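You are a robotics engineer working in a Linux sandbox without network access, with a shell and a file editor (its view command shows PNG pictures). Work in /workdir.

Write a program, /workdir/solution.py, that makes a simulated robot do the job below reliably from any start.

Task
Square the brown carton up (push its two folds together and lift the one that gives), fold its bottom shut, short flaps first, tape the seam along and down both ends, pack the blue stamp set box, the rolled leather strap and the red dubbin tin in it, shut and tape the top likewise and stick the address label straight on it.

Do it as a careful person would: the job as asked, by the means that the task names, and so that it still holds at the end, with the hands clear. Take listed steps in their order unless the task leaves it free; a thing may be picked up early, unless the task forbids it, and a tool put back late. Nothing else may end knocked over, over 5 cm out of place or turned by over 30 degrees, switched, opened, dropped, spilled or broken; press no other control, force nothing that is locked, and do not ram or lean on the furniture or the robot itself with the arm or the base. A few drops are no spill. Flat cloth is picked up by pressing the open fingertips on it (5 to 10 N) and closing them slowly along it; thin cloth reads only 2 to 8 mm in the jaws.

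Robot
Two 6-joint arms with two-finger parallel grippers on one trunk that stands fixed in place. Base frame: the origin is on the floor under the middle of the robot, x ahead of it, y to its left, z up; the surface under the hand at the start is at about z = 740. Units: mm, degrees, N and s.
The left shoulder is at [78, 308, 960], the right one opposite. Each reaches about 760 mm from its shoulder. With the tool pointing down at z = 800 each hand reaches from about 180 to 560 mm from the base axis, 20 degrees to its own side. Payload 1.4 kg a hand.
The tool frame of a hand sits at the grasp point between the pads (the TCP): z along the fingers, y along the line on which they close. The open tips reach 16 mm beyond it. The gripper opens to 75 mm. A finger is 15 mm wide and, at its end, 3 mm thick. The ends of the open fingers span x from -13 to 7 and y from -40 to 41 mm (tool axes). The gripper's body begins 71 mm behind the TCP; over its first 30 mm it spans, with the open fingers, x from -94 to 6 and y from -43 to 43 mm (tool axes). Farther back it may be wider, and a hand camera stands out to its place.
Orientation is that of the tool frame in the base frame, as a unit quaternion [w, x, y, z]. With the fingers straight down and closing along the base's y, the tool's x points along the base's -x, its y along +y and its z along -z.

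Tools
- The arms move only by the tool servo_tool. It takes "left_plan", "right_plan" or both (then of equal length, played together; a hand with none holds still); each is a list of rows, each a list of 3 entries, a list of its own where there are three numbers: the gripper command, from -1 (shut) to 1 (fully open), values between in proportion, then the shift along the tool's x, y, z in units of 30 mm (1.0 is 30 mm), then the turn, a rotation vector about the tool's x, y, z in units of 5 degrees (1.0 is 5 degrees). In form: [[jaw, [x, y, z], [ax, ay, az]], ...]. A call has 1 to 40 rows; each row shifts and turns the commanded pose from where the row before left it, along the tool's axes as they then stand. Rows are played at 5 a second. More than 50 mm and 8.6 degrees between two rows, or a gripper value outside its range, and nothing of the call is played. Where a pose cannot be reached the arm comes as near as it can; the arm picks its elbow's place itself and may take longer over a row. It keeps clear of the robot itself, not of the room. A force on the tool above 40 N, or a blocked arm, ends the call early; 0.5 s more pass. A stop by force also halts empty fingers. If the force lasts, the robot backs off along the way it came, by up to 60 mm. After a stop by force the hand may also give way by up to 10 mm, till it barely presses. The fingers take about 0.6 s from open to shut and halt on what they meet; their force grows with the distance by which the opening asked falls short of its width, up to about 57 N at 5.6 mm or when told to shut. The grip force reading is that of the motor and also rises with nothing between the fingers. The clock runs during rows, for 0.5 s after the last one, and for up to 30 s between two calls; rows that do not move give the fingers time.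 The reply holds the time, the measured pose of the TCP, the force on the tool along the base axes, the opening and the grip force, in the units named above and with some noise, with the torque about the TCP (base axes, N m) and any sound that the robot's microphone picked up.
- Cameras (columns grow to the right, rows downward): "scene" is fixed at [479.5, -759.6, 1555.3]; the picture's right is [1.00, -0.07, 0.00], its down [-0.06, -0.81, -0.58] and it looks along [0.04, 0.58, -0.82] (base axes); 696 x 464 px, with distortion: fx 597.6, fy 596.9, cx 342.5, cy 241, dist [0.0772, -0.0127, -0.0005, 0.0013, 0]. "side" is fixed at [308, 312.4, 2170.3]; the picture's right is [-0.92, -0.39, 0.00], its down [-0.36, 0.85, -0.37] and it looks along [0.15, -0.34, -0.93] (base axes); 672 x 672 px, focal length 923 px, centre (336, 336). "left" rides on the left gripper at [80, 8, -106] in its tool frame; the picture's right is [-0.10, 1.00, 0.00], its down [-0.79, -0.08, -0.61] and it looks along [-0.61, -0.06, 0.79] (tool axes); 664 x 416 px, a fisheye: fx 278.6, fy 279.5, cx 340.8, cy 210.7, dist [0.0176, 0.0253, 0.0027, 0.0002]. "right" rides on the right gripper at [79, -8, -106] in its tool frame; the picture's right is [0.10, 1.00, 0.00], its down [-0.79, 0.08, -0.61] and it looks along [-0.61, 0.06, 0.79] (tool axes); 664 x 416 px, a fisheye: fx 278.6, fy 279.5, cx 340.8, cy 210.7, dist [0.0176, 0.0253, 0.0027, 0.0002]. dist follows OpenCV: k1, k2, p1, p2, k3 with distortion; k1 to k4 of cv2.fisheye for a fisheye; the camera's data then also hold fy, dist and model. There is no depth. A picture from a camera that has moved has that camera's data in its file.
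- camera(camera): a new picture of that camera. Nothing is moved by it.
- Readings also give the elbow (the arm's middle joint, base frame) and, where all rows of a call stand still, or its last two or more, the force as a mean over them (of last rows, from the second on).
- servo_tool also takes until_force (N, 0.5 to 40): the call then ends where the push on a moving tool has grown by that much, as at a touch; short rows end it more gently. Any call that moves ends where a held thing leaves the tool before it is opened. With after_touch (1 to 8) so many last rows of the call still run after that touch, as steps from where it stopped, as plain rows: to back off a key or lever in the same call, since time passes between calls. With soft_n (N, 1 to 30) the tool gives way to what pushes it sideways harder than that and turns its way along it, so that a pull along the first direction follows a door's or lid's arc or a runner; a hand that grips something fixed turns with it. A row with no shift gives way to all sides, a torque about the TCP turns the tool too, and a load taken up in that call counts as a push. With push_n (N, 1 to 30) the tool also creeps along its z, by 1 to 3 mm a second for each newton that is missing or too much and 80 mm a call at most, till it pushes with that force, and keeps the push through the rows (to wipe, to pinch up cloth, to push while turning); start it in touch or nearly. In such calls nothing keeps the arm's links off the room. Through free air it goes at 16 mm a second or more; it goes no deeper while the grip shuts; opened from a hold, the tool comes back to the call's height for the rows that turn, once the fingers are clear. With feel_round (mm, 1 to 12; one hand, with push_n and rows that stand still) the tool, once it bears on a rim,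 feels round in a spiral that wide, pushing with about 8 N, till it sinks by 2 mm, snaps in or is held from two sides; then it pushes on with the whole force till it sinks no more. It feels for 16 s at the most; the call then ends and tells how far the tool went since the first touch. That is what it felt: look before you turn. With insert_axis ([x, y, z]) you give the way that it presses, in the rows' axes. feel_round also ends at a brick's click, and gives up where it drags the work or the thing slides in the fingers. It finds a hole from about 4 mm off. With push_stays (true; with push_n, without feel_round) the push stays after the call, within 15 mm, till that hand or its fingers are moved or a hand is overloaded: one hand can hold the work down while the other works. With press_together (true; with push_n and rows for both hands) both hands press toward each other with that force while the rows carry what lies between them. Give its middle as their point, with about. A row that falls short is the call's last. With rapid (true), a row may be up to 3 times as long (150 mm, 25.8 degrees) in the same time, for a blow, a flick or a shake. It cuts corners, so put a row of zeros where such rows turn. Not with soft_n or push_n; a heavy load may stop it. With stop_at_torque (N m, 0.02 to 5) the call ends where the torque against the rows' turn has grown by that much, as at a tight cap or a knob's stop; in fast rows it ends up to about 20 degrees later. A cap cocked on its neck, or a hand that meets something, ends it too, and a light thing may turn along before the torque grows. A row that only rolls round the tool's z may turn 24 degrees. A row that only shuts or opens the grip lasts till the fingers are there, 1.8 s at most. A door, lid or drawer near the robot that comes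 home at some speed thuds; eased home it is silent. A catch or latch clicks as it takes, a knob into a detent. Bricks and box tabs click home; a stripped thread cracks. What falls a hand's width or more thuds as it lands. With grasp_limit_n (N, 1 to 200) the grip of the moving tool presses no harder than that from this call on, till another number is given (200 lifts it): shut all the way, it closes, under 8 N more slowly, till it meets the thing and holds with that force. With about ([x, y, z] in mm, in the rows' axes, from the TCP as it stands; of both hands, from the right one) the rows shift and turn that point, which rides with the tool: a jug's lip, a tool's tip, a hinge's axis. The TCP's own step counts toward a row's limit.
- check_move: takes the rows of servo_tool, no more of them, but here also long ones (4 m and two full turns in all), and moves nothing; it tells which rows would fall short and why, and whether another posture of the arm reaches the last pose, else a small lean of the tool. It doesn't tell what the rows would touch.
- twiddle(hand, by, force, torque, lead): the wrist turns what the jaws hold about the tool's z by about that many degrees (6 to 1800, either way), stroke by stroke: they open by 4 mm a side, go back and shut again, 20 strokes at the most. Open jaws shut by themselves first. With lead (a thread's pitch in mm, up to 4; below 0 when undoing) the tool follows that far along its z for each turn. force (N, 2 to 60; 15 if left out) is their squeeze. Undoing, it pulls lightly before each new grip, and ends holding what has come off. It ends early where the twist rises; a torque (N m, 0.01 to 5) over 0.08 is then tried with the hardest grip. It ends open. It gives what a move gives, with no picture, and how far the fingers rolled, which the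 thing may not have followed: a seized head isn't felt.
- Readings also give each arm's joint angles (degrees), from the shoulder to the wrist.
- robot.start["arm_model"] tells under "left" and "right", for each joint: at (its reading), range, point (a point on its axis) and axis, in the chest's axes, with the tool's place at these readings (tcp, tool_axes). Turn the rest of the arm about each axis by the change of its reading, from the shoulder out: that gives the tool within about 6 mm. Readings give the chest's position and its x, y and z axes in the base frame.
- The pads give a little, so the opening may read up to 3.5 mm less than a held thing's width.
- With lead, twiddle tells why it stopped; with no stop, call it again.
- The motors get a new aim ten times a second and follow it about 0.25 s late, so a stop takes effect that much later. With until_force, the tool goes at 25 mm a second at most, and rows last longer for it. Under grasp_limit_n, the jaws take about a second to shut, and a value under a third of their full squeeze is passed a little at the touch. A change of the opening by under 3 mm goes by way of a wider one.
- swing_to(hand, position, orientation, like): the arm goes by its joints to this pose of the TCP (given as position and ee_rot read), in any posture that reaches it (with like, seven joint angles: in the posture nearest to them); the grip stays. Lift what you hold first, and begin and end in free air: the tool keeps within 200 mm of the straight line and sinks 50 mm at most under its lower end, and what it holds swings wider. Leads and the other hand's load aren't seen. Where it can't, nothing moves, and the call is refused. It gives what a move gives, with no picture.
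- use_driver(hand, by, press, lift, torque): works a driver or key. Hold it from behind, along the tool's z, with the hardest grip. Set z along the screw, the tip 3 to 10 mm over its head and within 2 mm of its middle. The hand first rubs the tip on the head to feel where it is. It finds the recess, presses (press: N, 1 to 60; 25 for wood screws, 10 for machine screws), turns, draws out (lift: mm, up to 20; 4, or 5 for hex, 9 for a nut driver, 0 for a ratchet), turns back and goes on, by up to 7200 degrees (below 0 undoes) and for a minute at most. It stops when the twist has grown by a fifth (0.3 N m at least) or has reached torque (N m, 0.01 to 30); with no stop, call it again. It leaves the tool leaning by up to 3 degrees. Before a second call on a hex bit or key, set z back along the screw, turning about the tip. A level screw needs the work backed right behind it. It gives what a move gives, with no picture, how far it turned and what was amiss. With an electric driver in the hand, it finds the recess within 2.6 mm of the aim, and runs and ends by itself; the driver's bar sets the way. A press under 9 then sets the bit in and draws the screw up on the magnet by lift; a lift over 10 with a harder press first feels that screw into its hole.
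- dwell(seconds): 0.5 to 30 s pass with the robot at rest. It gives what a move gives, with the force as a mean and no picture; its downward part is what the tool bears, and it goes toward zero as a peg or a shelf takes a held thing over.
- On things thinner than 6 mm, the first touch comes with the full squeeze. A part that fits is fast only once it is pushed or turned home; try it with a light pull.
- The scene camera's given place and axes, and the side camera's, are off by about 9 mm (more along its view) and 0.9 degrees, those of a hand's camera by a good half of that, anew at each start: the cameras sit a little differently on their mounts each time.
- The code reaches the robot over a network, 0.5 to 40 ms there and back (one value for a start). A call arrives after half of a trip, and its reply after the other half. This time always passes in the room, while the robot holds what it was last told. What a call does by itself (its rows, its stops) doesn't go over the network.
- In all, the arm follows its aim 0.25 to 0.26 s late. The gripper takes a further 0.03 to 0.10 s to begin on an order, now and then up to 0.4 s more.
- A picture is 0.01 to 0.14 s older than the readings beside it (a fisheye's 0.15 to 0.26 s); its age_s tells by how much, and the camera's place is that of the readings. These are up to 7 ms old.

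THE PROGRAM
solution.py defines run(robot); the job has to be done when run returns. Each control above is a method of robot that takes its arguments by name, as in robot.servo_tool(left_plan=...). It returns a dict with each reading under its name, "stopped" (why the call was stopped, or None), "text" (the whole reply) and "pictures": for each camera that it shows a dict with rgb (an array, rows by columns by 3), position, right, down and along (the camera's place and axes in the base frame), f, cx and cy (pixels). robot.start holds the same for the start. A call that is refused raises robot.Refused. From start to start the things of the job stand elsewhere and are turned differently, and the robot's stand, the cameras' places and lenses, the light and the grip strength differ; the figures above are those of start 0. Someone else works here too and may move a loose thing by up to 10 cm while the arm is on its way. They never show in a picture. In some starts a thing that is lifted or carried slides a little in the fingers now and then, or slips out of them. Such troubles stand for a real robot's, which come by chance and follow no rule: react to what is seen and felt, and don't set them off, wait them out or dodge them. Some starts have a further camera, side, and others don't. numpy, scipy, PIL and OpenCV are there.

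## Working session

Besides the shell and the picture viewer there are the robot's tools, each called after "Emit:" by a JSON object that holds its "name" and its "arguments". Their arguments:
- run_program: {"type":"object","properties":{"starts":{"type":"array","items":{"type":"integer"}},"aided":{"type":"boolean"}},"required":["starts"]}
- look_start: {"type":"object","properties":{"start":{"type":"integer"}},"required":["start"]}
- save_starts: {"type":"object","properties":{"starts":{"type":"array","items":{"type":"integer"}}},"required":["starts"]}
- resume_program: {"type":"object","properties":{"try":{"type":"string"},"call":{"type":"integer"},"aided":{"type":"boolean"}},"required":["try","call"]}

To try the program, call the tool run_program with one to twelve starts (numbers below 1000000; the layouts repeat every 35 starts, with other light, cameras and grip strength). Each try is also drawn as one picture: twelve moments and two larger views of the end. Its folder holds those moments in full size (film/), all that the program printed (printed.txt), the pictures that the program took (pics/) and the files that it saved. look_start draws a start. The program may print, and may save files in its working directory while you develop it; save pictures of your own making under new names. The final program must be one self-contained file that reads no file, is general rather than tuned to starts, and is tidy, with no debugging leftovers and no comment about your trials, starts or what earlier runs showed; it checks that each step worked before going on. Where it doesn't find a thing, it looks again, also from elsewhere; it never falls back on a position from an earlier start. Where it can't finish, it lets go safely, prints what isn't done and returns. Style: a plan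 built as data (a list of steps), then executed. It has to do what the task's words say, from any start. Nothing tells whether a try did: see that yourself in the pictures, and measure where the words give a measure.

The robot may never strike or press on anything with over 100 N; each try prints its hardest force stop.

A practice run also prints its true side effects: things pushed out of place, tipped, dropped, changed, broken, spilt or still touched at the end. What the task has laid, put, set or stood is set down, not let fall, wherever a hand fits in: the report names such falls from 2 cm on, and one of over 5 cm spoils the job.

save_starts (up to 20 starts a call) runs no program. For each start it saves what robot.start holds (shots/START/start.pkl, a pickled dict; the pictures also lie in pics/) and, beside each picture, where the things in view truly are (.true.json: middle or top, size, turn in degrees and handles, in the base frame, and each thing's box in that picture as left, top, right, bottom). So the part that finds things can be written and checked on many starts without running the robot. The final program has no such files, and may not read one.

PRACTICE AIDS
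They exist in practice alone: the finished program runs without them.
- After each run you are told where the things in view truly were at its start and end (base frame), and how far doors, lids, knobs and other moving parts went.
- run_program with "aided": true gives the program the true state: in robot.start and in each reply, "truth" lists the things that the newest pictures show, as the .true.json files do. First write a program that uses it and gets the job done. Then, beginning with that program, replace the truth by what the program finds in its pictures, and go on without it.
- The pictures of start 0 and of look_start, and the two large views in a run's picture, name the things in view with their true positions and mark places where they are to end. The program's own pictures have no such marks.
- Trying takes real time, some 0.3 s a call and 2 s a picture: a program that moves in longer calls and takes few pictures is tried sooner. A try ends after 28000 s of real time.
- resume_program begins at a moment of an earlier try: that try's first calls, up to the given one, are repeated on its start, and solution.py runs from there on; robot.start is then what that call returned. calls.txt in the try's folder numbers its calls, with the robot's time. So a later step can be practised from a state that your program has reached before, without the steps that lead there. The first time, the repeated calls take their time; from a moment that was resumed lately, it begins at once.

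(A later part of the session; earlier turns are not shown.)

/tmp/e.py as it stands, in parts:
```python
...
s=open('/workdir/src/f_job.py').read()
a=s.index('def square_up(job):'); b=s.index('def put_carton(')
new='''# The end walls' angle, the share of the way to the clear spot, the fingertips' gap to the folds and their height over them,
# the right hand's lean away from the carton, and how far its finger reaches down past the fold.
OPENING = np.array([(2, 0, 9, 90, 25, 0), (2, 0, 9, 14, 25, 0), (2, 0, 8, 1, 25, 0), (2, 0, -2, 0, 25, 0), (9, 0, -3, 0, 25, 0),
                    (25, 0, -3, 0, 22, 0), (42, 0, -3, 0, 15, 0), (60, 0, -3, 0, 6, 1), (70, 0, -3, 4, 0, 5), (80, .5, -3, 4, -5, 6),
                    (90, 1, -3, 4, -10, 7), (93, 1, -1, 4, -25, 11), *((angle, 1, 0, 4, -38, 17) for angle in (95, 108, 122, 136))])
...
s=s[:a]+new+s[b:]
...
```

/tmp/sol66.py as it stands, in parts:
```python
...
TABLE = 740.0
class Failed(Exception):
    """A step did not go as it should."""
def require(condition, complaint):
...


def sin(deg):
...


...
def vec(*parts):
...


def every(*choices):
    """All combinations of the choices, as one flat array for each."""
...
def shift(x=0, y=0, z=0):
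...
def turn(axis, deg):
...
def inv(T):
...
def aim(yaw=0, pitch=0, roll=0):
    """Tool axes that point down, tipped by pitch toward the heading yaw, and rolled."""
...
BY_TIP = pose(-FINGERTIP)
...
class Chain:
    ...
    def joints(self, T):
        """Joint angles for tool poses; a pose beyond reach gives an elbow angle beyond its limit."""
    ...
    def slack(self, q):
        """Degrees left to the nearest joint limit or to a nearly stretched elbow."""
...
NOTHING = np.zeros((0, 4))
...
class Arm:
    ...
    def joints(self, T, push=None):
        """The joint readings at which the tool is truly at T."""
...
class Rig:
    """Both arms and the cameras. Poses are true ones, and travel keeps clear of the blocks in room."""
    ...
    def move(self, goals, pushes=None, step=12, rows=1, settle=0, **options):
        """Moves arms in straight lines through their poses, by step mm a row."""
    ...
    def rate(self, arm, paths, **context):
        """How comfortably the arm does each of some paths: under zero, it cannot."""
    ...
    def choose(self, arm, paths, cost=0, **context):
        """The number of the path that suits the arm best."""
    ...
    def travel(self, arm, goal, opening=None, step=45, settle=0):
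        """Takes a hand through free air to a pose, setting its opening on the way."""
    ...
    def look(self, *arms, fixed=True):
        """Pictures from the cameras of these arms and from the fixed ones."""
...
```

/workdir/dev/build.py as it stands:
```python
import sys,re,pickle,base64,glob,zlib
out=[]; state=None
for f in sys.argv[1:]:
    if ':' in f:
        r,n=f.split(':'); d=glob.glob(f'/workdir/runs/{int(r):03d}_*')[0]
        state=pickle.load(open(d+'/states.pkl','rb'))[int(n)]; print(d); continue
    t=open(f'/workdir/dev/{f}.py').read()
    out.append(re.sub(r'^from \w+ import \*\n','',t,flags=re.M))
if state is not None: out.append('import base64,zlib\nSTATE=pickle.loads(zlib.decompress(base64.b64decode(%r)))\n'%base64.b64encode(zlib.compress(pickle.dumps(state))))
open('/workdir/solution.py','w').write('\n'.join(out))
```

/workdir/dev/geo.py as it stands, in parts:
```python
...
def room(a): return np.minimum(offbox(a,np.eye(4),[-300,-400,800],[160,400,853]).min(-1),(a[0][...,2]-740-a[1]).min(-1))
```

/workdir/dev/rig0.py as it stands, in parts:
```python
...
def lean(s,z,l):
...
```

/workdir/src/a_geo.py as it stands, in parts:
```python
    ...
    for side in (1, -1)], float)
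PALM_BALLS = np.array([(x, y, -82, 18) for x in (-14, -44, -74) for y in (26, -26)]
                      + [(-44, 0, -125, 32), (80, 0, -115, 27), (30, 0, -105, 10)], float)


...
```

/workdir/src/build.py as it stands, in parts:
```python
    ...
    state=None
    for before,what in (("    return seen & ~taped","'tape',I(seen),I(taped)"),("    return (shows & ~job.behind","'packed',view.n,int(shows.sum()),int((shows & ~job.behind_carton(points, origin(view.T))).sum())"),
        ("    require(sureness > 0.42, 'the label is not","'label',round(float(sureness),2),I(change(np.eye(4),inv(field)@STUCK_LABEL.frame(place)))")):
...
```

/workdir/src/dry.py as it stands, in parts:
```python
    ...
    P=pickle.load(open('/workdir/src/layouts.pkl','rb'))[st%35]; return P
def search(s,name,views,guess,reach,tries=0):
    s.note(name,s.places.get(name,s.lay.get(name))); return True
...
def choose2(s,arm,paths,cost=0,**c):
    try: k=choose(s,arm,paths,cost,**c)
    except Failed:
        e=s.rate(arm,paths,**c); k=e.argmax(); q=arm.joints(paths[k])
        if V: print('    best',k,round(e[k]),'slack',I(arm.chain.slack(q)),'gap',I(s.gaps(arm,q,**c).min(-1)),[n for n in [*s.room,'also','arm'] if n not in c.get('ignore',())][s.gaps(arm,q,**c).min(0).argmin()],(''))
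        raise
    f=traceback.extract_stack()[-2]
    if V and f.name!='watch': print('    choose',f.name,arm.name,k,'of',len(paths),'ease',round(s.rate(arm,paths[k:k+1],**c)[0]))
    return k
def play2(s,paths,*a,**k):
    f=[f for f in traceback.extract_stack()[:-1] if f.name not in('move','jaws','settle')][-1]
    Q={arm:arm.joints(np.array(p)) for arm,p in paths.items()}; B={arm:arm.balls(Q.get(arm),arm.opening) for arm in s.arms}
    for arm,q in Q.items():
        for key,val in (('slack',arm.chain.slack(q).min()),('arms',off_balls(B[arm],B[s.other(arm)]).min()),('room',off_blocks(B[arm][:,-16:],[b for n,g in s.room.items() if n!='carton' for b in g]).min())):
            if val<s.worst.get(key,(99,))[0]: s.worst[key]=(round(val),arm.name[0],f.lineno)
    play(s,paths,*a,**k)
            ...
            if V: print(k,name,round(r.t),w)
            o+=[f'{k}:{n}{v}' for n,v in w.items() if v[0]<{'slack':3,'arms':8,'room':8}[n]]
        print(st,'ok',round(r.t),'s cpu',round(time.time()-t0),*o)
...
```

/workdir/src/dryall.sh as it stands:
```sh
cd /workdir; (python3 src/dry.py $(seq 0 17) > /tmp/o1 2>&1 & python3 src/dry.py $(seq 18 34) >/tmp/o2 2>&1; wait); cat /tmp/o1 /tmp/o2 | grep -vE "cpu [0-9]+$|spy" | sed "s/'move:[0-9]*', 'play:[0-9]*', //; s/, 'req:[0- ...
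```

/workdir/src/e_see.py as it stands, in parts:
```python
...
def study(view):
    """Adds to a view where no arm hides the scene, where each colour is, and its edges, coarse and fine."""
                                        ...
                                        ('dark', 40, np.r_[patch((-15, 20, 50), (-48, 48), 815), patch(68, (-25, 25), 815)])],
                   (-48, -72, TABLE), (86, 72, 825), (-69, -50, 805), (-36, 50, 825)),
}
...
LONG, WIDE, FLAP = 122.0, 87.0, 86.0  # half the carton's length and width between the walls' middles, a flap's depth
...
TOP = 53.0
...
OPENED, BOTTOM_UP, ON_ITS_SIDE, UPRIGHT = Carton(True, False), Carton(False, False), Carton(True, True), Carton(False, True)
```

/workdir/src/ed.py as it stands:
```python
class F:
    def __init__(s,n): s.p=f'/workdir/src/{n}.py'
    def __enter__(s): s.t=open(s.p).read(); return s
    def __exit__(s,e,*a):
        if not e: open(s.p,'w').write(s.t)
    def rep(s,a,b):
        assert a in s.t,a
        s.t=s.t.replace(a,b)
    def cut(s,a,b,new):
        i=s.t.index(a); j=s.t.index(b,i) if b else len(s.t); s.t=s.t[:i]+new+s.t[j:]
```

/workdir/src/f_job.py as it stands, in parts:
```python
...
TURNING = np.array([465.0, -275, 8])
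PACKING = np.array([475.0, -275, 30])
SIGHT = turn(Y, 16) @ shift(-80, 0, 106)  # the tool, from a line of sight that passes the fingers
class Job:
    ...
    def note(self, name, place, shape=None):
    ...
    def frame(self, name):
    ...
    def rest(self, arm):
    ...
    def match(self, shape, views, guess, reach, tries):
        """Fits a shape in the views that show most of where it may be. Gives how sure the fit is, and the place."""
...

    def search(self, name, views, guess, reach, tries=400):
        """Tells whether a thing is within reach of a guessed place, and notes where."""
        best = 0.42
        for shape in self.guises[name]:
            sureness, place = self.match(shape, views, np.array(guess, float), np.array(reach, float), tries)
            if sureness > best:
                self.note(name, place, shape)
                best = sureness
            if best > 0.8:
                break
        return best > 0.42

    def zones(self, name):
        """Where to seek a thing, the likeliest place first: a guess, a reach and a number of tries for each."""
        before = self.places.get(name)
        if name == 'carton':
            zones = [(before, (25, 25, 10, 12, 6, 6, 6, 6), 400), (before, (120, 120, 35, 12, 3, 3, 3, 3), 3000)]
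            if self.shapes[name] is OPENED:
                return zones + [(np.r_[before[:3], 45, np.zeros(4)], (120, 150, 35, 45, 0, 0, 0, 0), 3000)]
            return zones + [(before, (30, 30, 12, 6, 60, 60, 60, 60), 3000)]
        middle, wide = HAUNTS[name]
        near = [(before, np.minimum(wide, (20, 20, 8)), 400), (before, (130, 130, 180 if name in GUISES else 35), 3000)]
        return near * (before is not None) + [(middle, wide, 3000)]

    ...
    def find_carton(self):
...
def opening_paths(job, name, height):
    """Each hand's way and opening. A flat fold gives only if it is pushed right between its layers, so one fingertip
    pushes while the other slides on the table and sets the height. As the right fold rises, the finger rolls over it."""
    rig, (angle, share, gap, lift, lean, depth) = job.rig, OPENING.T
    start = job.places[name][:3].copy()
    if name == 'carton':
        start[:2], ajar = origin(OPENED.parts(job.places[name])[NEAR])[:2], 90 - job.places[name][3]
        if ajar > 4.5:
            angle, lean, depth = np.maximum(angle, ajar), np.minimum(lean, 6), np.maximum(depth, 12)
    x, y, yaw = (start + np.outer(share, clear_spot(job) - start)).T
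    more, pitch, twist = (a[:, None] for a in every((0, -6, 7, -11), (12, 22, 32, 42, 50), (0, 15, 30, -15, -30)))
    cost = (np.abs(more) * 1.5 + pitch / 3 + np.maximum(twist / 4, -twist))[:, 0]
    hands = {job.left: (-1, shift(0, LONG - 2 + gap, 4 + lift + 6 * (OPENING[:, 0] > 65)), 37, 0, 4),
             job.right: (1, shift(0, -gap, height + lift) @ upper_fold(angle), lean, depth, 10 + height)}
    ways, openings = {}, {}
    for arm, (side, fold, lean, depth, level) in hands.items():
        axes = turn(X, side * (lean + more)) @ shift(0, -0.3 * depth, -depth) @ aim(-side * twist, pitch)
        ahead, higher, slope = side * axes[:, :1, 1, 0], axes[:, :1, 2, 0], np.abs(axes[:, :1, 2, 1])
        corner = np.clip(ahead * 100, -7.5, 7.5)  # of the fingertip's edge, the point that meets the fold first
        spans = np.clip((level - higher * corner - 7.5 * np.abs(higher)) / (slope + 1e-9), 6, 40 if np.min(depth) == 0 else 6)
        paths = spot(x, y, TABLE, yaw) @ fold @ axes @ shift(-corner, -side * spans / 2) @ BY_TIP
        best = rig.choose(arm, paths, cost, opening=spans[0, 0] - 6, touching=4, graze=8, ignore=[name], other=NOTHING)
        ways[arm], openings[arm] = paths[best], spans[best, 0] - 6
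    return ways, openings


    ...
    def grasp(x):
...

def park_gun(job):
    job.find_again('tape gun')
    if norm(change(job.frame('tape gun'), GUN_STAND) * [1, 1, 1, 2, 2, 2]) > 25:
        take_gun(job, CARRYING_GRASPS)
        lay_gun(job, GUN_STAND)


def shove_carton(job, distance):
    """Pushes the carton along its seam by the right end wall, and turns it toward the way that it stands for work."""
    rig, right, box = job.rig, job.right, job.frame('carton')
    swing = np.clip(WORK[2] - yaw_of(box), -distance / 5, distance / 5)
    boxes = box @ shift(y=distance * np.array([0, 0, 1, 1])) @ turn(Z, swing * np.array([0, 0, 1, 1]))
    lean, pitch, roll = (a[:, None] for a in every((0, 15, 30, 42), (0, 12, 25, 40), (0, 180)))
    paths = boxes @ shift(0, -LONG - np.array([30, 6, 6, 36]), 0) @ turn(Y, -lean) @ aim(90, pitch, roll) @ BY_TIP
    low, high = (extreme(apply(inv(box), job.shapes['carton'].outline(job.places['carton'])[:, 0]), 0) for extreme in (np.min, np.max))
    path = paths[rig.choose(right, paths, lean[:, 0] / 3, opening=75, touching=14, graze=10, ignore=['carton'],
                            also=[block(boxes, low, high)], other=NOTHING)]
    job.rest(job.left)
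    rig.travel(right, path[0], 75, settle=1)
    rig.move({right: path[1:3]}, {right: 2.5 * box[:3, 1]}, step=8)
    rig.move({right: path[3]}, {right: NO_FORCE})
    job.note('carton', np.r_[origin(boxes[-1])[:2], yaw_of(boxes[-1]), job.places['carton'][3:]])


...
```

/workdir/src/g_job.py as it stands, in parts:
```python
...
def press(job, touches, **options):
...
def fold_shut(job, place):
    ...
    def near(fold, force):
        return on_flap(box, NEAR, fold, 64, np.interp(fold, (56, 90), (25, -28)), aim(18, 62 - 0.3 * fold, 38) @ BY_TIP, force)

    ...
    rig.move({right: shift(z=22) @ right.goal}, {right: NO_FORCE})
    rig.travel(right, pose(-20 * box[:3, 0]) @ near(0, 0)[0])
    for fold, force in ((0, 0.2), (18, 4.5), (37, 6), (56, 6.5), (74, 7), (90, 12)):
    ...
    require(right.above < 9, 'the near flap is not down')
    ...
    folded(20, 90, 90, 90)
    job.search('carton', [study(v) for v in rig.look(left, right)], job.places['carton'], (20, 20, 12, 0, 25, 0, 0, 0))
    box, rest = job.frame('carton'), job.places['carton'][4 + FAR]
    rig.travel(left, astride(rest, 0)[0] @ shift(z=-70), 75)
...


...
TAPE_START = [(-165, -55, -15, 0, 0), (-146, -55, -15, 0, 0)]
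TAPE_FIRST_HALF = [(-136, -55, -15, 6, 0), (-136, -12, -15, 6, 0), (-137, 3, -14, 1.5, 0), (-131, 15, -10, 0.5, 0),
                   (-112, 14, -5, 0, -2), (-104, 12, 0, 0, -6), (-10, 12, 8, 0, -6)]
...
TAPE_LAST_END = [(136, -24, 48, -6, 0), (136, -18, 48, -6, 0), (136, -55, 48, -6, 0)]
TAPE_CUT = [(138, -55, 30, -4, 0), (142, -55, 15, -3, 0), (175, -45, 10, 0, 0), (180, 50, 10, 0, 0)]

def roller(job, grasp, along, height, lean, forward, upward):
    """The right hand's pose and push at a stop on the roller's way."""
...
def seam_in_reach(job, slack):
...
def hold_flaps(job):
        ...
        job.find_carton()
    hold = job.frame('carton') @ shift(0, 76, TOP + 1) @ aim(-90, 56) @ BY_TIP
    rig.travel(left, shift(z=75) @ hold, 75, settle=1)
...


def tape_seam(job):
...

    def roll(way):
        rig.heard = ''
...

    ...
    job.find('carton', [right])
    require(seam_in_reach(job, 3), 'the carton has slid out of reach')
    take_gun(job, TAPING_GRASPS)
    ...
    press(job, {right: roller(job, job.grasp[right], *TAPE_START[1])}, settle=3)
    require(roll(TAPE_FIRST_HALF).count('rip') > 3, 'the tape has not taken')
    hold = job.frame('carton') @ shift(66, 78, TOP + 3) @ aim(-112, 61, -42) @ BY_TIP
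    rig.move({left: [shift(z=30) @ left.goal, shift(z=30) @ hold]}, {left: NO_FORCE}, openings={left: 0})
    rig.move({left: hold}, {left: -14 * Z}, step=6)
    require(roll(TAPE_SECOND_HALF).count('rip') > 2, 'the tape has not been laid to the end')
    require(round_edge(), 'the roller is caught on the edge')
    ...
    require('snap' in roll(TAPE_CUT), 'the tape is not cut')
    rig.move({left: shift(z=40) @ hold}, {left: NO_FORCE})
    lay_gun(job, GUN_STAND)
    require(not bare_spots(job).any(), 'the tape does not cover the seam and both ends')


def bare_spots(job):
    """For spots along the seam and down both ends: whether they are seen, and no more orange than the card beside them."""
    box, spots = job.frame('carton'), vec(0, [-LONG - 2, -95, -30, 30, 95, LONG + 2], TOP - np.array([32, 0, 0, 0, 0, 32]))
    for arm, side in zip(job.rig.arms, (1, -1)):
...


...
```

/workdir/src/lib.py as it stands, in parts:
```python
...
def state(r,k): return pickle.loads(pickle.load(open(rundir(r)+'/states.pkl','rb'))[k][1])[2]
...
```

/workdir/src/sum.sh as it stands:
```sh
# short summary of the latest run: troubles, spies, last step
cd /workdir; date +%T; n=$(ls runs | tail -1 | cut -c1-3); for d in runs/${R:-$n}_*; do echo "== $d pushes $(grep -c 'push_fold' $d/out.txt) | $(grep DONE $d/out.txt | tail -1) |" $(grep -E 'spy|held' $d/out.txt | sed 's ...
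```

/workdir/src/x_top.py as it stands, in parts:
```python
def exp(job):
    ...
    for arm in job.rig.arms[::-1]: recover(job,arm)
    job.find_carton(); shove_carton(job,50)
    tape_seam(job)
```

View /workdir/v/a.png

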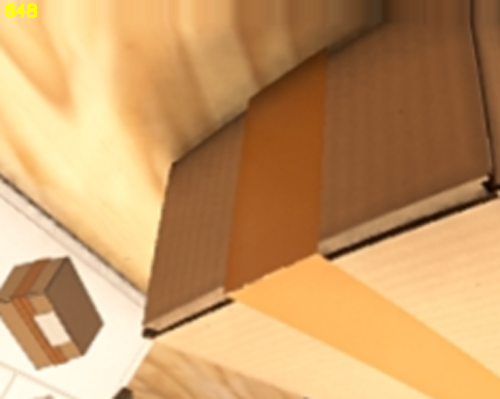

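View /workdir/v/b.png

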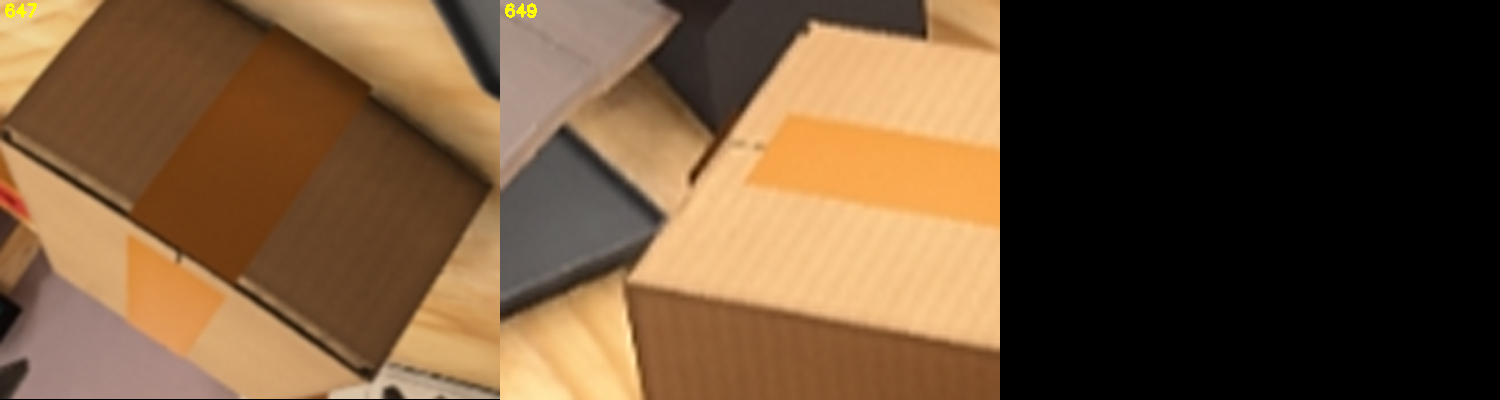

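```bash
cd /workdir/src && python3 - <<'E'
from ed import *
with F('g_job') as f:
    f.rep("64, np.interp(fold, (56, 90), (25, -28)),","64, -28,")
    f.rep("""    job.search('carton', [study(v) for v in rig.look(left, right)], job.places['carton'], (20, 20, 12, 0, 25, 0, 0, 0))
""","""    job.search('carton', [study(v) for v in rig.look(left, right)], job.places['carton'], (28, 22, 14, 0, 25, 0, 0, 0), least=0.28)
""")
    f.cut("TAPE_FIRST_HALF = ","TAPE_CUT =","""TAPE_FIRST_END = [(-136, -55, -15, 6, 0), (-136, -36, -15, 6, 0)]
TAPE_FIRST_HALF = [(-136, -12, -15, 6, 0), (-137, 3, -14, 1.5, 0), (-131, 15, -10, 0.5, 0), (-112, 14, -5, 0, -2),
                   (-104, 12, 0, 0, -6), (-10, 12, 8, 0, -7)]
TAPE_SECOND_HALF = [(112, 12, 37, 0, -8), (124, 12, 41, 0, -6), (134, 7, 44, 0, -2)]
TAPE_CORNER = [(136, -17, 48, -6, 0), (136, -36, 48, -6, 0)]
TAPE_LAST_END = [(136, -55, 48, -6, 0)]
""")
    f.cut("    job.find_carton()\n    if not seam_in_reach(job, 8)","    hold = job.frame('carton') @ shift(0, 76","""    job.note('carton', np.r_[job.places['carton'][:4], 52, 88, 52, 88])
    job.find_carton()
    if not seam_in_reach(job, 10):
        shove_carton(job, 50)
        job.find_carton()
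""")
    f.rep("seam_in_reach(job, 3)","seam_in_reach(job, 5)")
    f.cut("    def roll(way)","    park_gun(job)\n    if not left",'''    def roll(way, **options):
        """Tells what is heard on the way: tape rips off the roll, and snaps where a strip ends."""
        rig.heard = ''
        for stop in way:
            press(job, {right: roller(job, job.grasp[right], *stop)}, step=6, **options)
        return rig.heard

    def round_corner():
        """The roller must pass outside the ledge where the end wall meets the flaps."""
        for along in (143, 153, 163):
            heard = roll([(along, 2, 46, 0, 0)]) + roll([(along, -17, 48, 0, 0)], settle=2)
            if right.above < 7:
                return heard + roll(TAPE_CORNER)
        raise Failed('the roller is caught on the edge')
''')
    f.rep("    require(roll(TAPE_FIRST_HALF).count('rip') > 3, 'the tape has not taken')\n","    roll(TAPE_FIRST_END)\n    heard = roll(TAPE_FIRST_HALF)\n    require('rip' in heard, 'the tape has not taken')\n")
    f.cut("    require(roll(TAPE_SECOND_HALF)","    rig.move({left: shift(z=40) @ hold}, {left: NO","""    heard += roll(TAPE_SECOND_HALF) + round_corner()
    require('snap' in roll(TAPE_LAST_END + TAPE_CUT), 'the tape is not cut')
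""")
    f.rep("    require(not bare_spots(job)","    require(heard.count('rip') > 8 and 'snap' not in heard, 'the tape is not in one piece')\n    require(not bare_spots(job)")
    f.rep("vec(0, [-LONG - 2, -95, -30, 30, 95, LONG + 2], TOP - np.array([32, 0, 0, 0, 0, 32]))","vec(0, [-LONG - 2, -105, -35, 35, 105, LONG + 2], TOP - np.array([30, 0, 0, 0, 0, 30]))")
with F('f_job') as f:
    f.cut("    def search(","    def zones",'''    def search(self, name, views, guess, reach, tries=400, least=0.42):
        """Tells whether a thing is within reach of a guessed place, and notes where."""
        best = least
        for shape in self.guises[name]:
            sureness, place = self.match(shape, views, np.array(guess, float), np.array(reach, float), tries)
            if sureness > best:
                self.note(name, place, shape)
                best = sureness
            if best > 0.8:
                break
        return best > least

''')
with F('build') as f:
    f.rep('''for before,what in (''','''for before,what in (("    require(heard.count('rip') > 8","'rips',heard.count('rip'),heard.count('snap')"),''')
E
cd ..; python3 src/build.py from=66.32:11 retry=1 trace=12-12 last=12
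```

```text
resume 066_start32 457
```

Emit:
{"name": "resume_program", "arguments": {"try": "066_start32", "call": 457, "aided": true}}

```text
start 32: the program ran to its end; ended at 805 s after 120 calls; force stops 0; side effects: none; picture: runs/070_start32/film.png
truly, at the start (base frame, mm): brown carton middle [382.0, -183.0, 742.0], turned -93.0 degrees; blue stamp set box middle [377.0, 51.0, 762.0], turned -91.0 degrees; brown carton inside top [338.0, -181.0, 828.0], turned -93.0 degrees; rolled leather strap middle [290.0, 96.0, 760.0], turned -91.0 degrees; red dubbin tin middle [288.0, 10.0, 764.0], turned -91.0 degrees; address label middle [504.0, 73.0, 815.0], turned -98.0 degrees; prize tray middle [331.0, 52.0, 746.0], turned -91.0 degrees; brown carton left bottom flap middle [294.0, -144.0, 749.0], turned to 0.0 degrees (shut 90.0, open 0.0); brown carton front bottom flap middle [288.0, -179.0, 742.0], turned to 0.0 degrees (shut 90.0, open 0.0); brown carton left wall middle [384.0, -148.0, 749.0], turned to 2.0 degrees (shut 90.0, open 0.0); brown carton back bottom flap middle [281.0, -349.0, 752.0], turned to 0.0 degrees (shut 90.0, open 0.0); label feeder middle [530.0, 69.0, 777.0], turned -98.0 degrees; brown carton back wall middle [374.0, -353.0, 752.0], turned to 178.0 degrees (shut 90.0, open 0.0); brown carton left top flap middle [474.0, -152.0, 749.0], turned to 0.0 degrees (shut 90.0, open 0.0); brown carton right bottom flap middle [283.0, -384.0, 745.0], turned to -0.0 degrees (shut 90.0, open 0.0); brown carton front top flap middle [476.0, -187.0, 742.0], turned to 0.0 degrees (shut 90.0, open 0.0)
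truly, at the end (base frame, mm): brown carton middle [575.0, -209.0, 792.0], turned -49.0 degrees; rolled leather strap middle [502.0, -316.0, 762.0], turned 124.0 degrees; red dubbin tin middle [455.0, -266.0, 767.0], turned 140.0 degrees; address label middle [504.0, 73.0, 815.0], turned -98.0 degrees; brown carton back top flap middle [471.0, -303.0, 869.0], turned to 52.4 degrees (shut 90.0, open 0.0); brown carton back wall middle [446.0, -325.0, 792.0], turned to 90.6 degrees (shut 90.0, open 0.0); red tape gun middle [418.0, -560.0, 769.0], turned 41.0 degrees; brown carton left top flap middle [458.0, -208.0, 841.0], turned to 87.9 degrees (shut 90.0, open 0.0); brown carton right top flap middle [562.0, -327.0, 841.0], turned to 87.9 degrees (shut 90.0, open 0.0); brown carton back bottom flap middle [478.0, -297.0, 742.0], turned to 90.0 degrees (shut 90.0, open 0.0); brown carton front top flap middle [549.0, -232.0, 870.0], turned to 52.1 degrees (shut 90.0, open 0.0); brown carton left wall middle [430.0, -176.0, 792.0], turned to 89.4 degrees (shut 90.0, open 0.0); brown carton right wall middle [591.0, -359.0, 792.0], turned to 89.4 degrees (shut 90.0, open 0.0); brown carton right bottom flap middle [562.0, -327.0, 745.0], turned to 89.7 degrees (shut 90.0, open 0.0); brown carton front bottom flap middle [542.0, -238.0, 742.0], turned to 90.0 degrees (shut 90.0, open 0.0); prize tray middle [331.0, 52.0, 746.0], turned -91.0 degrees
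truly, parts that move: brown carton left bottom flap turns from 90 (shut) to 0 (open) degrees: 0 at the start, 0 to 89.7 on the way, 89.7 at the end; brown carton front bottom flap turns from 90 (shut) to 0 (open) degrees: 0 at the start, 0 to 90 on the way, 90 at the end; brown carton left wall turns from 90 (shut) to 0 (open) degrees: 2 at the start, 2 to 89.4 on the way, 89.4 at the end; brown carton back bottom flap turns from 90 (shut) to 0 (open) degrees: 0 at the start, 0 to 90 on the way, 90 at the end; brown carton back wall turns from 90 (shut) to 0 (open) degrees: 178 at the start, 90.6 to 178 on the way, 90.6 at the end; brown carton left top flap turns from 90 (shut) to 0 (open) degrees: 0 at the start, 0 to 92.7 on the way, 87.9 at the end; brown carton right bottom flap turns from 90 (shut) to 0 (open) degrees: -0 at the start, -0 to 89.7 on the way, 89.7 at the end; brown carton front top flap turns from 90 (shut) to 0 (open) degrees: 0 at the start, -1.4 to 90.3 on the way, 52.1 at the end
```

```bash
cd /workdir && sh src/sum.sh; awk '/held/,0' runs/070*/out.txt | grep -v "take_gun\|lay_gun" | sed 's/ w[0-9]*\/[0-9]*//g; s/,792 / /; s/ t90//' | cut -c1-100 | head -36
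```

```text
02:26:04
== runs/070_start32 pushes 0 | DONE 11 fold the top shut call 509 t=708 |
6:Could not tape the top: the carton has slid out of reach.
10:Could not tape the top: the right hand has no room to work.
14:Could not tape the top: the right hand has no room to work.
18:Could not tape the top: the right hand has no room to work.
22:Could not tape the top: the right hand has no room to work.
25:FAIL 572 Failed('gave up') ['require:25']
```

```bash
cd /workdir && sed -n 3,12p runs/070*/out.txt | cut -c1-130; cd src; cat > t7.py <<'E'
from lib import *
job=state('70',12); rig,left,right=job.rig,job.left,job.right
def ch(s,arm,paths,cost=0,**c):
    e=s.rate(arm,paths,**c); k=e.argmax(); raise Failed('%4d/%02d'%(e[k],k))
Rig.choose=ch
def ease(x,y,yaw,sh):
    job.note('carton',[x,y,yaw,0,52,88,52,88],sh)
    try: shove_carton(job,50)
    except Failed as e: return str(e)
for sh in (UPRIGHT,BOTTOM_UP):
 for yaw in (28,36,44,50):
  print(yaw,' | '.join(' '.join(ease(x,y,yaw,sh) for x in (480,500,520,550)) for y in (-300,-270,-240)))
E
python3 t7.py
```

```text
  see 501 carton 500,-271,41,0,21,90,90,90 ev 54  | 576,-210,792 y-49 t90 ftf=21
DONE 11 fold the top shut call 509 t=708
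  see 514 carton 498,-268,41,-3,90,90,89,91 ev 69  | 575,-209,792 y-49 t90
Could not tape the top: the carton has slid out of reach.
    516 withdraw r e-2,1,0,1,0,0 F-2,1,-1 w75/0
    519 withdraw l e-5,-1,2,-1,-1,0 F0,1,-2 w75/0
  see 527 carton 499,-271,41,-1,52,89,53,89 ev 62  | 575,-209,792 y-49 t90 batf=52 ftf=52 ltf=87 rtf=87
Could not tape the top: the right hand has no room to work.
    529 withdraw r e-1,0,1,1,0,0 F-2,0,-1 w75/0
    532 withdraw l e-4,-2,1,-2,0,-1 F-2,4,-2 w75/0
28    4/09    4/09   -8/27   -9/17 |    8/11    4/09    4/09   -8/27 |   15/11    4/09    4/09   -8/27
36    4/09   -9/17   -9/17  -18/25 |    4/09    4/09   -9/17  -18/25 |    4/09    4/09   -8/27   -9/17
44   -9/17   -9/17  -18/25 -121/05 |   -1/09   -9/17  -18/25 -121/05 |    4/09   -9/17   -9/17  -18/25
50   -9/17 -110/25 -121/05 -121/05 |   -9/17  -18/25 -121/05 -121/05 |   -9/17   -9/17  -18/25 -121/05
28    4/09   -8/27   -8/27  -18/25 |    4/09    4/09   -8/27   -9/17 |    4/09    4/09    2/19   -8/27
36   -8/27   -9/17  -18/25 -121/03 |    0/09   -8/27   -9/17  -18/25 |    4/09   -8/27   -8/27  -18/25
44   -9/17  -18/25 -121/03 -121/13 |   -9/17  -18/25  -18/25 -121/13 |   -9/17   -9/17  -18/25 -121/03
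50  -18/25 -121/03 -121/03 -121/03 |  -18/25 -108/25 -121/03 -121/03 |   -9/17  -18/25 -121/03 -121/13
```

```bash
cd /workdir/src && python3 - <<'E'
from ed import *
with F('f_job') as f:
    f.cut("    lean, pitch, roll = (a[:, None] for a in every((0, 15, 30, 42)","    job.rest(job.left)\n    rig.travel(right, path[0], 75, settle","""    lean, pitch = (a[:, None] for a in every((0, 15, 30, 45), (0, 12, 25)))
    paths = boxes @ shift(0, -LONG - np.array([30, 7, 7, 36]), 38 - 40 * sin(lean)) @ turn(Y, -lean) @ aim(90, pitch, 180) @ BY_TIP
    panels = [(boxes @ inv(box) @ T, halves) for T, halves in rig.room['carton']]
    path = paths[rig.choose(right, paths, lean[:, 0] / 3, opening=75, touching=14, graze=12, ignore=['carton'], also=panels, other=NOTHING)]
""")
E
cd ..; python3 src/build.py from=66.32:11 retry=1 trace=12-12 last=12; cd src; python3 t7.py
```

```text
resume 066_start32 457
28   25/03   25/10   25/10   17/06 |   25/03   25/03   25/10   25/10 |   25/03   25/03   25/07   25/10
36   25/10   17/06   14/09   14/09 |   25/03   25/10   17/06   14/09 |   25/03   25/10   25/10   14/09
44   17/06   14/09   13/09 -121/05 |   17/06   17/06   14/09 -121/05 |   25/10   17/06   14/09   14/09
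50   14/09    0/09 -121/05 -121/05 |   16/06   14/09 -111/09 -121/05 |   17/06   14/09   14/09 -121/05
28   25/10   25/10   17/10   14/09 |   25/07   25/10   25/10   14/09 |   25/03   25/07   25/10   25/10
36   17/06   14/09   14/09    0/09 |   25/10   17/06   14/09   14/09 |   25/10   25/10   17/06   14/09
44   14/09   14/09 -121/08 -121/01 |   14/09   14/09   14/09 -121/01 |   17/06   14/09   14/09 -121/01
50    5/09 -121/04 -121/11 -121/04 |   14/09    0/09 -121/08 -121/01 |   14/09   14/09 -121/08 -121/01
```

Emit:
{"name": "resume_program", "arguments": {"try": "066_start32", "call": 457, "aided": true}}

```text
start 32: the program ran to its end; ended at 968 s after 211 calls; force stops 0; side effects: none; picture: runs/071_start32/film.png
truly, at the start (base frame, mm): brown carton middle [382.0, -183.0, 742.0], turned -93.0 degrees; blue stamp set box middle [377.0, 51.0, 762.0], turned -91.0 degrees; brown carton inside top [338.0, -181.0, 828.0], turned -93.0 degrees; rolled leather strap middle [290.0, 96.0, 760.0], turned -91.0 degrees; red dubbin tin middle [288.0, 10.0, 764.0], turned -91.0 degrees; address label middle [504.0, 73.0, 815.0], turned -98.0 degrees; prize tray middle [331.0, 52.0, 746.0], turned -91.0 degrees; brown carton left bottom flap middle [294.0, -144.0, 749.0], turned to 0.0 degrees (shut 90.0, open 0.0); brown carton front bottom flap middle [288.0, -179.0, 742.0], turned to 0.0 degrees (shut 90.0, open 0.0); brown carton left wall middle [384.0, -148.0, 749.0], turned to 2.0 degrees (shut 90.0, open 0.0); brown carton back bottom flap middle [281.0, -349.0, 752.0], turned to 0.0 degrees (shut 90.0, open 0.0); label feeder middle [530.0, 69.0, 777.0], turned -98.0 degrees; brown carton back wall middle [374.0, -353.0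, 752.0], turned to 178.0 degrees (shut 90.0, open 0.0); brown carton left top flap middle [474.0, -152.0, 749.0], turned to 0.0 degrees (shut 90.0, open 0.0); brown carton right bottom flap middle [283.0, -384.0, 745.0], turned to -0.0 degrees (shut 90.0, open 0.0); brown carton front top flap middle [476.0, -187.0, 742.0], turned to 0.0 degrees (shut 90.0, open 0.0)
truly, at the end (base frame, mm): brown carton middle [544.0, -177.0, 792.0], turned -57.0 degrees; address label middle [504.0, 73.0, 815.0], turned -98.0 degrees; brown carton right top flap middle [513.0, -291.0, 839.0], turned to 90.0 degrees (shut 90.0, open 0.0); brown carton right wall middle [537.0, -328.0, 792.0], turned to 89.5 degrees (shut 90.0, open 0.0); brown carton left wall middle [405.0, -123.0, 792.0], turned to 89.5 degrees (shut 90.0, open 0.0); brown carton back top flap middle [435.0, -249.0, 843.0], turned to 90.1 degrees (shut 90.0, open 0.0); prize tray middle [331.0, 52.0, 746.0], turned -91.0 degrees; brown carton left top flap middle [429.0, -159.0, 839.0], turned to 90.0 degrees (shut 90.0, open 0.0); brown carton front top flap middle [507.0, -201.0, 843.0], turned to 90.3 degrees (shut 90.0, open 0.0); brown carton right bottom flap middle [513.0, -291.0, 745.0], turned to 89.7 degrees (shut 90.0, open 0.0); brown carton back wall middle [398.0, -273.0, 792.0], turned to 90.5 degrees (shut 90.0, open 0.0); label feeder middle [530.0, 69.0, 777.0], turned -98.0 degrees; red tape gun middle [420.0, -561.0, 769.0], turned 42.0 degrees; brown carton front bottom flap middle [507.0, -201.0, 742.0], turned to 90.0 degrees (shut 90.0, open 0.0); leaflet middle [804.0, -279.0, 873.0], turned -82.0 degrees
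truly, parts that move: brown carton left bottom flap turns from 90 (shut) to 0 (open) degrees: 0 at the start, 0 to 89.7 on the way, 89.7 at the end; brown carton front bottom flap turns from 90 (shut) to 0 (open) degrees: 0 at the start, 0 to 90 on the way, 90 at the end; brown carton left wall turns from 90 (shut) to 0 (open) degrees: 2 at the start, 2 to 89.5 on the way, 89.5 at the end; brown carton back bottom flap turns from 90 (shut) to 0 (open) degrees: 0 at the start, 0 to 90 on the way, 90 at the end; brown carton back wall turns from 90 (shut) to 0 (open) degrees: 178 at the start, 90.5 to 178 on the way, 90.5 at the end; brown carton left top flap turns from 90 (shut) to 0 (open) degrees: 0 at the start, 0 to 93.8 on the way, 90 at the end; brown carton right bottom flap turns from 90 (shut) to 0 (open) degrees: -0 at the start, -0 to 89.7 on the way, 89.7 at the end; brown carton front top flap turns from 90 (shut) to 0 (open) degrees: 0 at the start, -1.4 to 90.3 on the way, 90.3 at the end
```

```bash
cd /workdir && sh src/sum.sh; awk '/held/,0' runs/071*/out.txt | grep -v "take_gun\|lay_gun" | sed 's/ w[0-9]*\/[0-9]*//g; s/,792 / /; s/ t90//' | cut -c1-100 | head -36
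```

```text
02:33:26
== runs/071_start32 pushes 0 | DONE 12 tape the top call 668 t=968 | [-0.2 0.4 3.6 0. 2.8 0. ]; rips 10 1; [-2.4 0.6 2.6 0. 1. 0. ]; rips 11 0; tape 1,1,1,1,1,1 1,1,1,1,1,1;
6:Could not tape the top: the carton has slid out of reach.
52:Could not tape the top: the tape is not in one piece.
  held 560 [-0.2  0.4  3.6  0.   2.8  0. ]
    561 press r e-1,-2,0,0,0,0 F2,-3,-4
    564 press r e0,2,-2,0,0,1 F5,-7,-5
    565 heard snap, rip
    565 press r e0,2,-3,0,0,0 F4,-5,-6
    566 press r e-1,2,-2,0,0,0 F5,-5,-6
    567 press r e-1,3,0,1,1,0 F1,0,-5
    568 press r e-2,2,0,1,1,0 F2,-3,-4
    569 press r e1,-3,0,0,0,0 F4,-1,-2
    570 press r e3,-6,2,-1,-1,-1 F2,-2,2
    571 press r e1,-2,1,1,1,-1 F2,-1,2
    572 tape_seam l e-2,-2,0,-1,0,-1 F-3,2,1
    573 tape_seam l e-11,2,-2,-1,4,-2 F-3,9,23
    574 press r e0,-3,-2,-2,2,-1 F1,-2,0
    575 press r e-1,0,-3,0,2,0 F-1,-1,-4
    576 press r e0,4,3,1,2,0 F0,-3,-6
    577 press r e2,4,9,2,1,0 F0,-3,-4
    578 press r e2,4,9,2,1,-1 F0,0,-3
    580 heard snap, rip
    580 press r e-1,-2,2,0,0,-1 F-3,8,-4
    581 press r e-1,-3,3,-1,0,-1 F-4,6,-2
    582 press r e-1,-3,5,-1,0,-1 F-4,5,-2
    583 heard snap
    583 press r e2,-2,7,1,0,-2 F-2,5,-4
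    584 press r e4,2,12,2,-1,-2 F-1,3,-4
    585 press r e3,3,11,2,0,-1 F0,-1,-6
    586 press r e4,2,13,3,0,-1 F0,0,-6
    587 tape_seam l e-4,0,-2,0,1,-1 F0,0,-1
  spy rips 10 1
Could not tape the top: the tape is not in one piece.
    594 withdraw r e-6,3,-4,1,1,-1 F0,-1,0
    597 withdraw l e-4,-2,0,-1,0,-1 F0,0,0
  see 605 carton 459,-224,32,-1,53,93,56,87 ev 46  | 542,-174 y-58
    608 hold_flap l e-3,0,-1,0,1,-1 F1,1,1
    609 hold_flap l e-1,-4,1,-1,0,0 F-1,1,17
  see 614 carton 458,-225,32,-1,90,90,90,90 ev 58  | 542,-174 y-58
```

```bash
cd /workdir && awk '/held 6/,0' runs/071*/out.txt | grep -v "take_gun\|lay_gun\|tape_seam" | sed 's/ w[0-9]*\/[0-9]*//g; s/,792 / /; s/ t90//' | cut -c1-100 | head -21; sed -n '574,581p;636,648p' runs/071*/calls.txt | cut -d' ' -f1,2 | tr '\n' ';'
```

```text
  held 627 [-2.4  0.6  2.6  0.   1.   0. ]
    628 press r e-2,0,-2,0,0,0 F3,-3,-5
    632 press r e-3,3,-1,0,1,0 F5,-8,-4
    633 heard snap, rip
    633 press r e-3,2,-4,0,1,0 F4,-4,-6
    634 press r e-3,2,-5,1,1,0 F3,-7,-6
    635 press r e-4,3,-1,2,1,0 F0,-1,-4
    636 press r e-3,2,-2,2,1,0 F3,-2,-4
    637 press r e0,-3,-2,0,0,-1 F4,-1,-2
    638 press r e3,-9,-4,-3,0,-2 F2,-2,-2
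    639 press r e0,-1,0,1,1,-1 F3,-1,2
    642 press r e1,-3,-2,-2,2,-1 F0,-3,1
    643 press r e1,-1,-1,-1,2,0 F0,-3,-1
    644 press r e1,3,2,1,2,0 F-1,-2,-4
    645 press r e3,5,8,2,1,0 F-1,-2,-4
    646 press r e2,6,9,2,1,0 F1,0,-2
    648 press r e1,-3,0,0,0,-1 F-5,8,-4
    649 press r e0,-2,1,0,0,-1 F-3,5,-2
    650 press r e1,-2,4,0,0,0 F-3,4,-3
    651 heard snap
    651 press r e2,0,7,1,0,-2 F-2,4,-4
574 808.0;575 809.6;576 810.9;577 812.0;578 813.4;579 814.1;580 815.2;581 816.5;636 903.6;637 905.4;638 907.1;639 911.8;640 914.1;641 915.7;642 923.4;643 924.9;644 926.3;645 927.4;646 928.7;647 929.6;648 930.8;
```

```bash
cd /workdir/src && python3 - <<'E'
from ed import *
with F('g_job') as f:
    f.rep("(-104, 12, 0, 0, -6), (-10, 12, 8, 0, -7)]","(-104, 12, 0, 0, -7), (-10, 12, 8, 0, -8)]")
    f.rep("(-112, 14, -5, 0, -2)","(-112, 13, -5, 0, -3)")
    f.rep("[(112, 12, 37, 0, -8), (124, 12, 41, 0, -6), (134, 7, 44, 0, -2)]","[(112, 12, 37, 0, -9), (126, 11, 41, 0, -10), (135, 6, 44, 0, -3)]")
    f.rep("(136, -17, 48, -6, 0)","(136, -14, 48, -6, 0)"); f.rep("(along, -17, 48","(along, -14, 48"); f.rep("right.above < 7","right.above < 5")
with F('f_job') as f:
    f.rep("PACKING = np.array([475.0, -275, 30])","PACKING = np.array([470.0, -268, 28])")
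E
cd ..; python3 src/build.py retry=1 trace=1-19; sed -i 's/grep -vE "cpu \[0-9\]+\$|spy"/grep -E "FAIL|\\(-"/' src/dryall.sh; sh src/dryall.sh 20
```

```text
0 FAIL 4 TypeError("search() got an unexpected keyword argument least") [fold_shut:1432]
1 FAIL 4 TypeError("search() got an unexpected keyword argument least") [fold_shut:1432]
2 FAIL 4 TypeError("search() got an unexpected keyword argument least") [fold_shut:1432] 0:slack(2, r, 1082)
3 FAIL 4 TypeError("search() got an unexpected keyword argument least") [fold_shut:1432]
4 FAIL 4 TypeError("search() got an unexpected keyword argument least") [fold_shut:1432]
5 FAIL 4 TypeError("search() got an unexpected keyword argument least") [fold_shut:1432] 1:room(7, l, 1170)
6 FAIL 4 TypeError("search() got an unexpected keyword argument least") [fold_shut:1432] 1:room(2, l, 1170)
7 FAIL 4 TypeError("search() got an unexpected keyword argument least") [fold_shut:1432]
8 FAIL 4 TypeError("search() got an unexpected keyword argument least") [fold_shut:1432]
9 FAIL 4 TypeError("search() got an unexpected keyword argument least") [fold_shut:1432]
10 FAIL 4 TypeError("search() got an unexpected keyword argument least") [fold_shut:1432] 1:room(0, l, 1170)
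11 FAIL 4 TypeError("search() got an unexpected keyword argument least") [fold_shut:1432]
12 FAIL 4 TypeError("search() got an unexpected keyword argument least") [fold_shut:1432]
13 FAIL 4 TypeError("search() got an unexpected keyword argument least") [fold_shut:1432]
14 FAIL 4 TypeError("search() got an unexpected keyword argument least") [fold_shut:1432] 1:room(6, l, 1161)
15 FAIL 4 TypeError("search() got an unexpected keyword argument least") [fold_shut:1432]
16 FAIL 4 TypeError("search() got an unexpected keyword argument least") [fold_shut:1432]
17 FAIL 4 TypeError("search() got an unexpected keyword argument least") [fold_shut:1432]
18 FAIL 4 TypeError("search() got an unexpected keyword argument least") [fold_shut:1432]
19 FAIL 4 TypeError("search() got an unexpected keyword argument least") [fold_shut:1432]
0
```

```bash
cd /workdir; sed -i 's/reach,tries=0):/reach,tries=0,least=0):/' src/dry.py; sh src/dryall.sh 20
```

```text
1 FAIL 8 Failed(the left hand has no room to work) [pack:1655, hand_over:1633, pick:1577, approach:1064, <lambda>:1577, way_in:1576, choose:488]
2 ok 656 s cpu 14 0:slack(2, r, 1082) 7:room(-1, l, 1244) 11:room(-3, l, 1430)
3 FAIL 8 Failed(the left hand has no room to work) [pack:1655, hand_over:1633, pick:1577, approach:1064, <lambda>:1577, way_in:1576, choose:488]
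5 FAIL 7 Failed(the left hand finds no free way) [put_carton:1199, find_carton:1072, watch:998, travel:532, route:527] 1:room(7, l, 1170)
12 FAIL 7 Failed(the left hand finds no free way) [put_carton:1199, find_carton:1072, watch:998, travel:532, route:527]
15 FAIL 8 Failed(the left hand has no room to work) [pack:1655, hand_over:1633, pick:1577, approach:1064, <lambda>:1577, way_in:1576, choose:488] 5:arms(5, r, 539)
17 ok 637 s cpu 16 11:room(-10, l, 1422)
18 ok 660 s cpu 16 5:arms(7, r, 539) 11:room(-5, l, 1430)
19 FAIL 8 Failed(the left hand has no room to work) [pack:1655, hand_over:1633, pick:1577, approach:1064, <lambda>:1577, way_in:1576, choose:488]
21 FAIL 8 Failed(there is no place to hand the stamp set box over) [pack:1655, hand_over:1627]
27 FAIL 5 Failed(the left hand cannot reach) [tape_seam:1516] 1:room(7, l, 1170)
28 ok 645 s cpu 13 5:arms(6, r, 539) 11:room(-15, l, 1422)
32 FAIL 7 Failed(the left hand has no room to work) [put_carton:1198, carry_carton:1237, approach:1064, come:1235, carrying_paths:1224, choose:488] 6:room(6, l, 1244)
26
```

```bash
cd /workdir/src && python3 - <<'E'
from ed import *
with F('e_see') as f:
    f.rep("(-48, -72, TABLE), (86, 72, 825), (-69, -50, 805), (-36, 50, 825)),","(-38, -62, TABLE), (86, 62, 817), (-60, -40, 811), (-36, 40, 817)),")
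with F('a_geo') as f:
    f.rep("for y in (26, -26)]\n","for y in (26, -26)]\n                      + [(x, y, -78, 9) for x in (-1, -87) for y in (36, -36)]\n")
with F('f_job') as f:
    f.rep("[470.0, -268, 28]","[472.0, -274, 28]")
    f.rep("graze=8, ignore=[name], other=NOTHING)","graze=8, ignore=[name], also=feeder, other=NOTHING)")
    f.rep("    ways, openings = {}, {}\n","    ways, openings, feeder = {}, {}, [(T, halves + 12) for T, halves in rig.room['label']]\n")
with F('g_job') as f:
    f.rep("    hold = job.frame('carton') @ shift(66, 78, TOP + 3) @ aim(-112, 61, -42) @ BY_TIP\n",
"""    holds = job.frame('carton') @ shift(66, 78, TOP + 3) @ aim(np.arange(-112, -91, 5), 61, -42) @ BY_TIP
    hold = holds[np.argmax(np.minimum(left.chain.slack(left.joints(shift(z=30) @ holds)), 5))]
""")
with F('dry') as f:
    f.rep("B[arm][:,-16:]","B[arm][:,-22:]")
    f.rep("    f=traceback.extract_stack()[-2]\n","    f=traceback.extract_stack()[-2]; e=s.rate(arm,paths[k:k+1],**c)[0]\n    if e<s.worst.get('ease',(99,))[0]: s.worst['ease']=(round(e),arm.name[0],f.name)\n")
    f.rep("{'slack':3,'arms':8,'room':8}","{'slack':1,'arms':3,'room':1,'ease':1}")
E
cd ..; python3 src/build.py retry=1 trace=1-19; sh src/dryall.sh 36
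```

```text
17 ok 636 s cpu 15 11:room(-5, l, 1378)
19 ok 668 s cpu 14 8:ease(-2, l, way_in)
23 ok 721 s cpu 19 1:room(-1, l, 1162)
28 ok 639 s cpu 17 11:room(-5, l, 1423)
35
```

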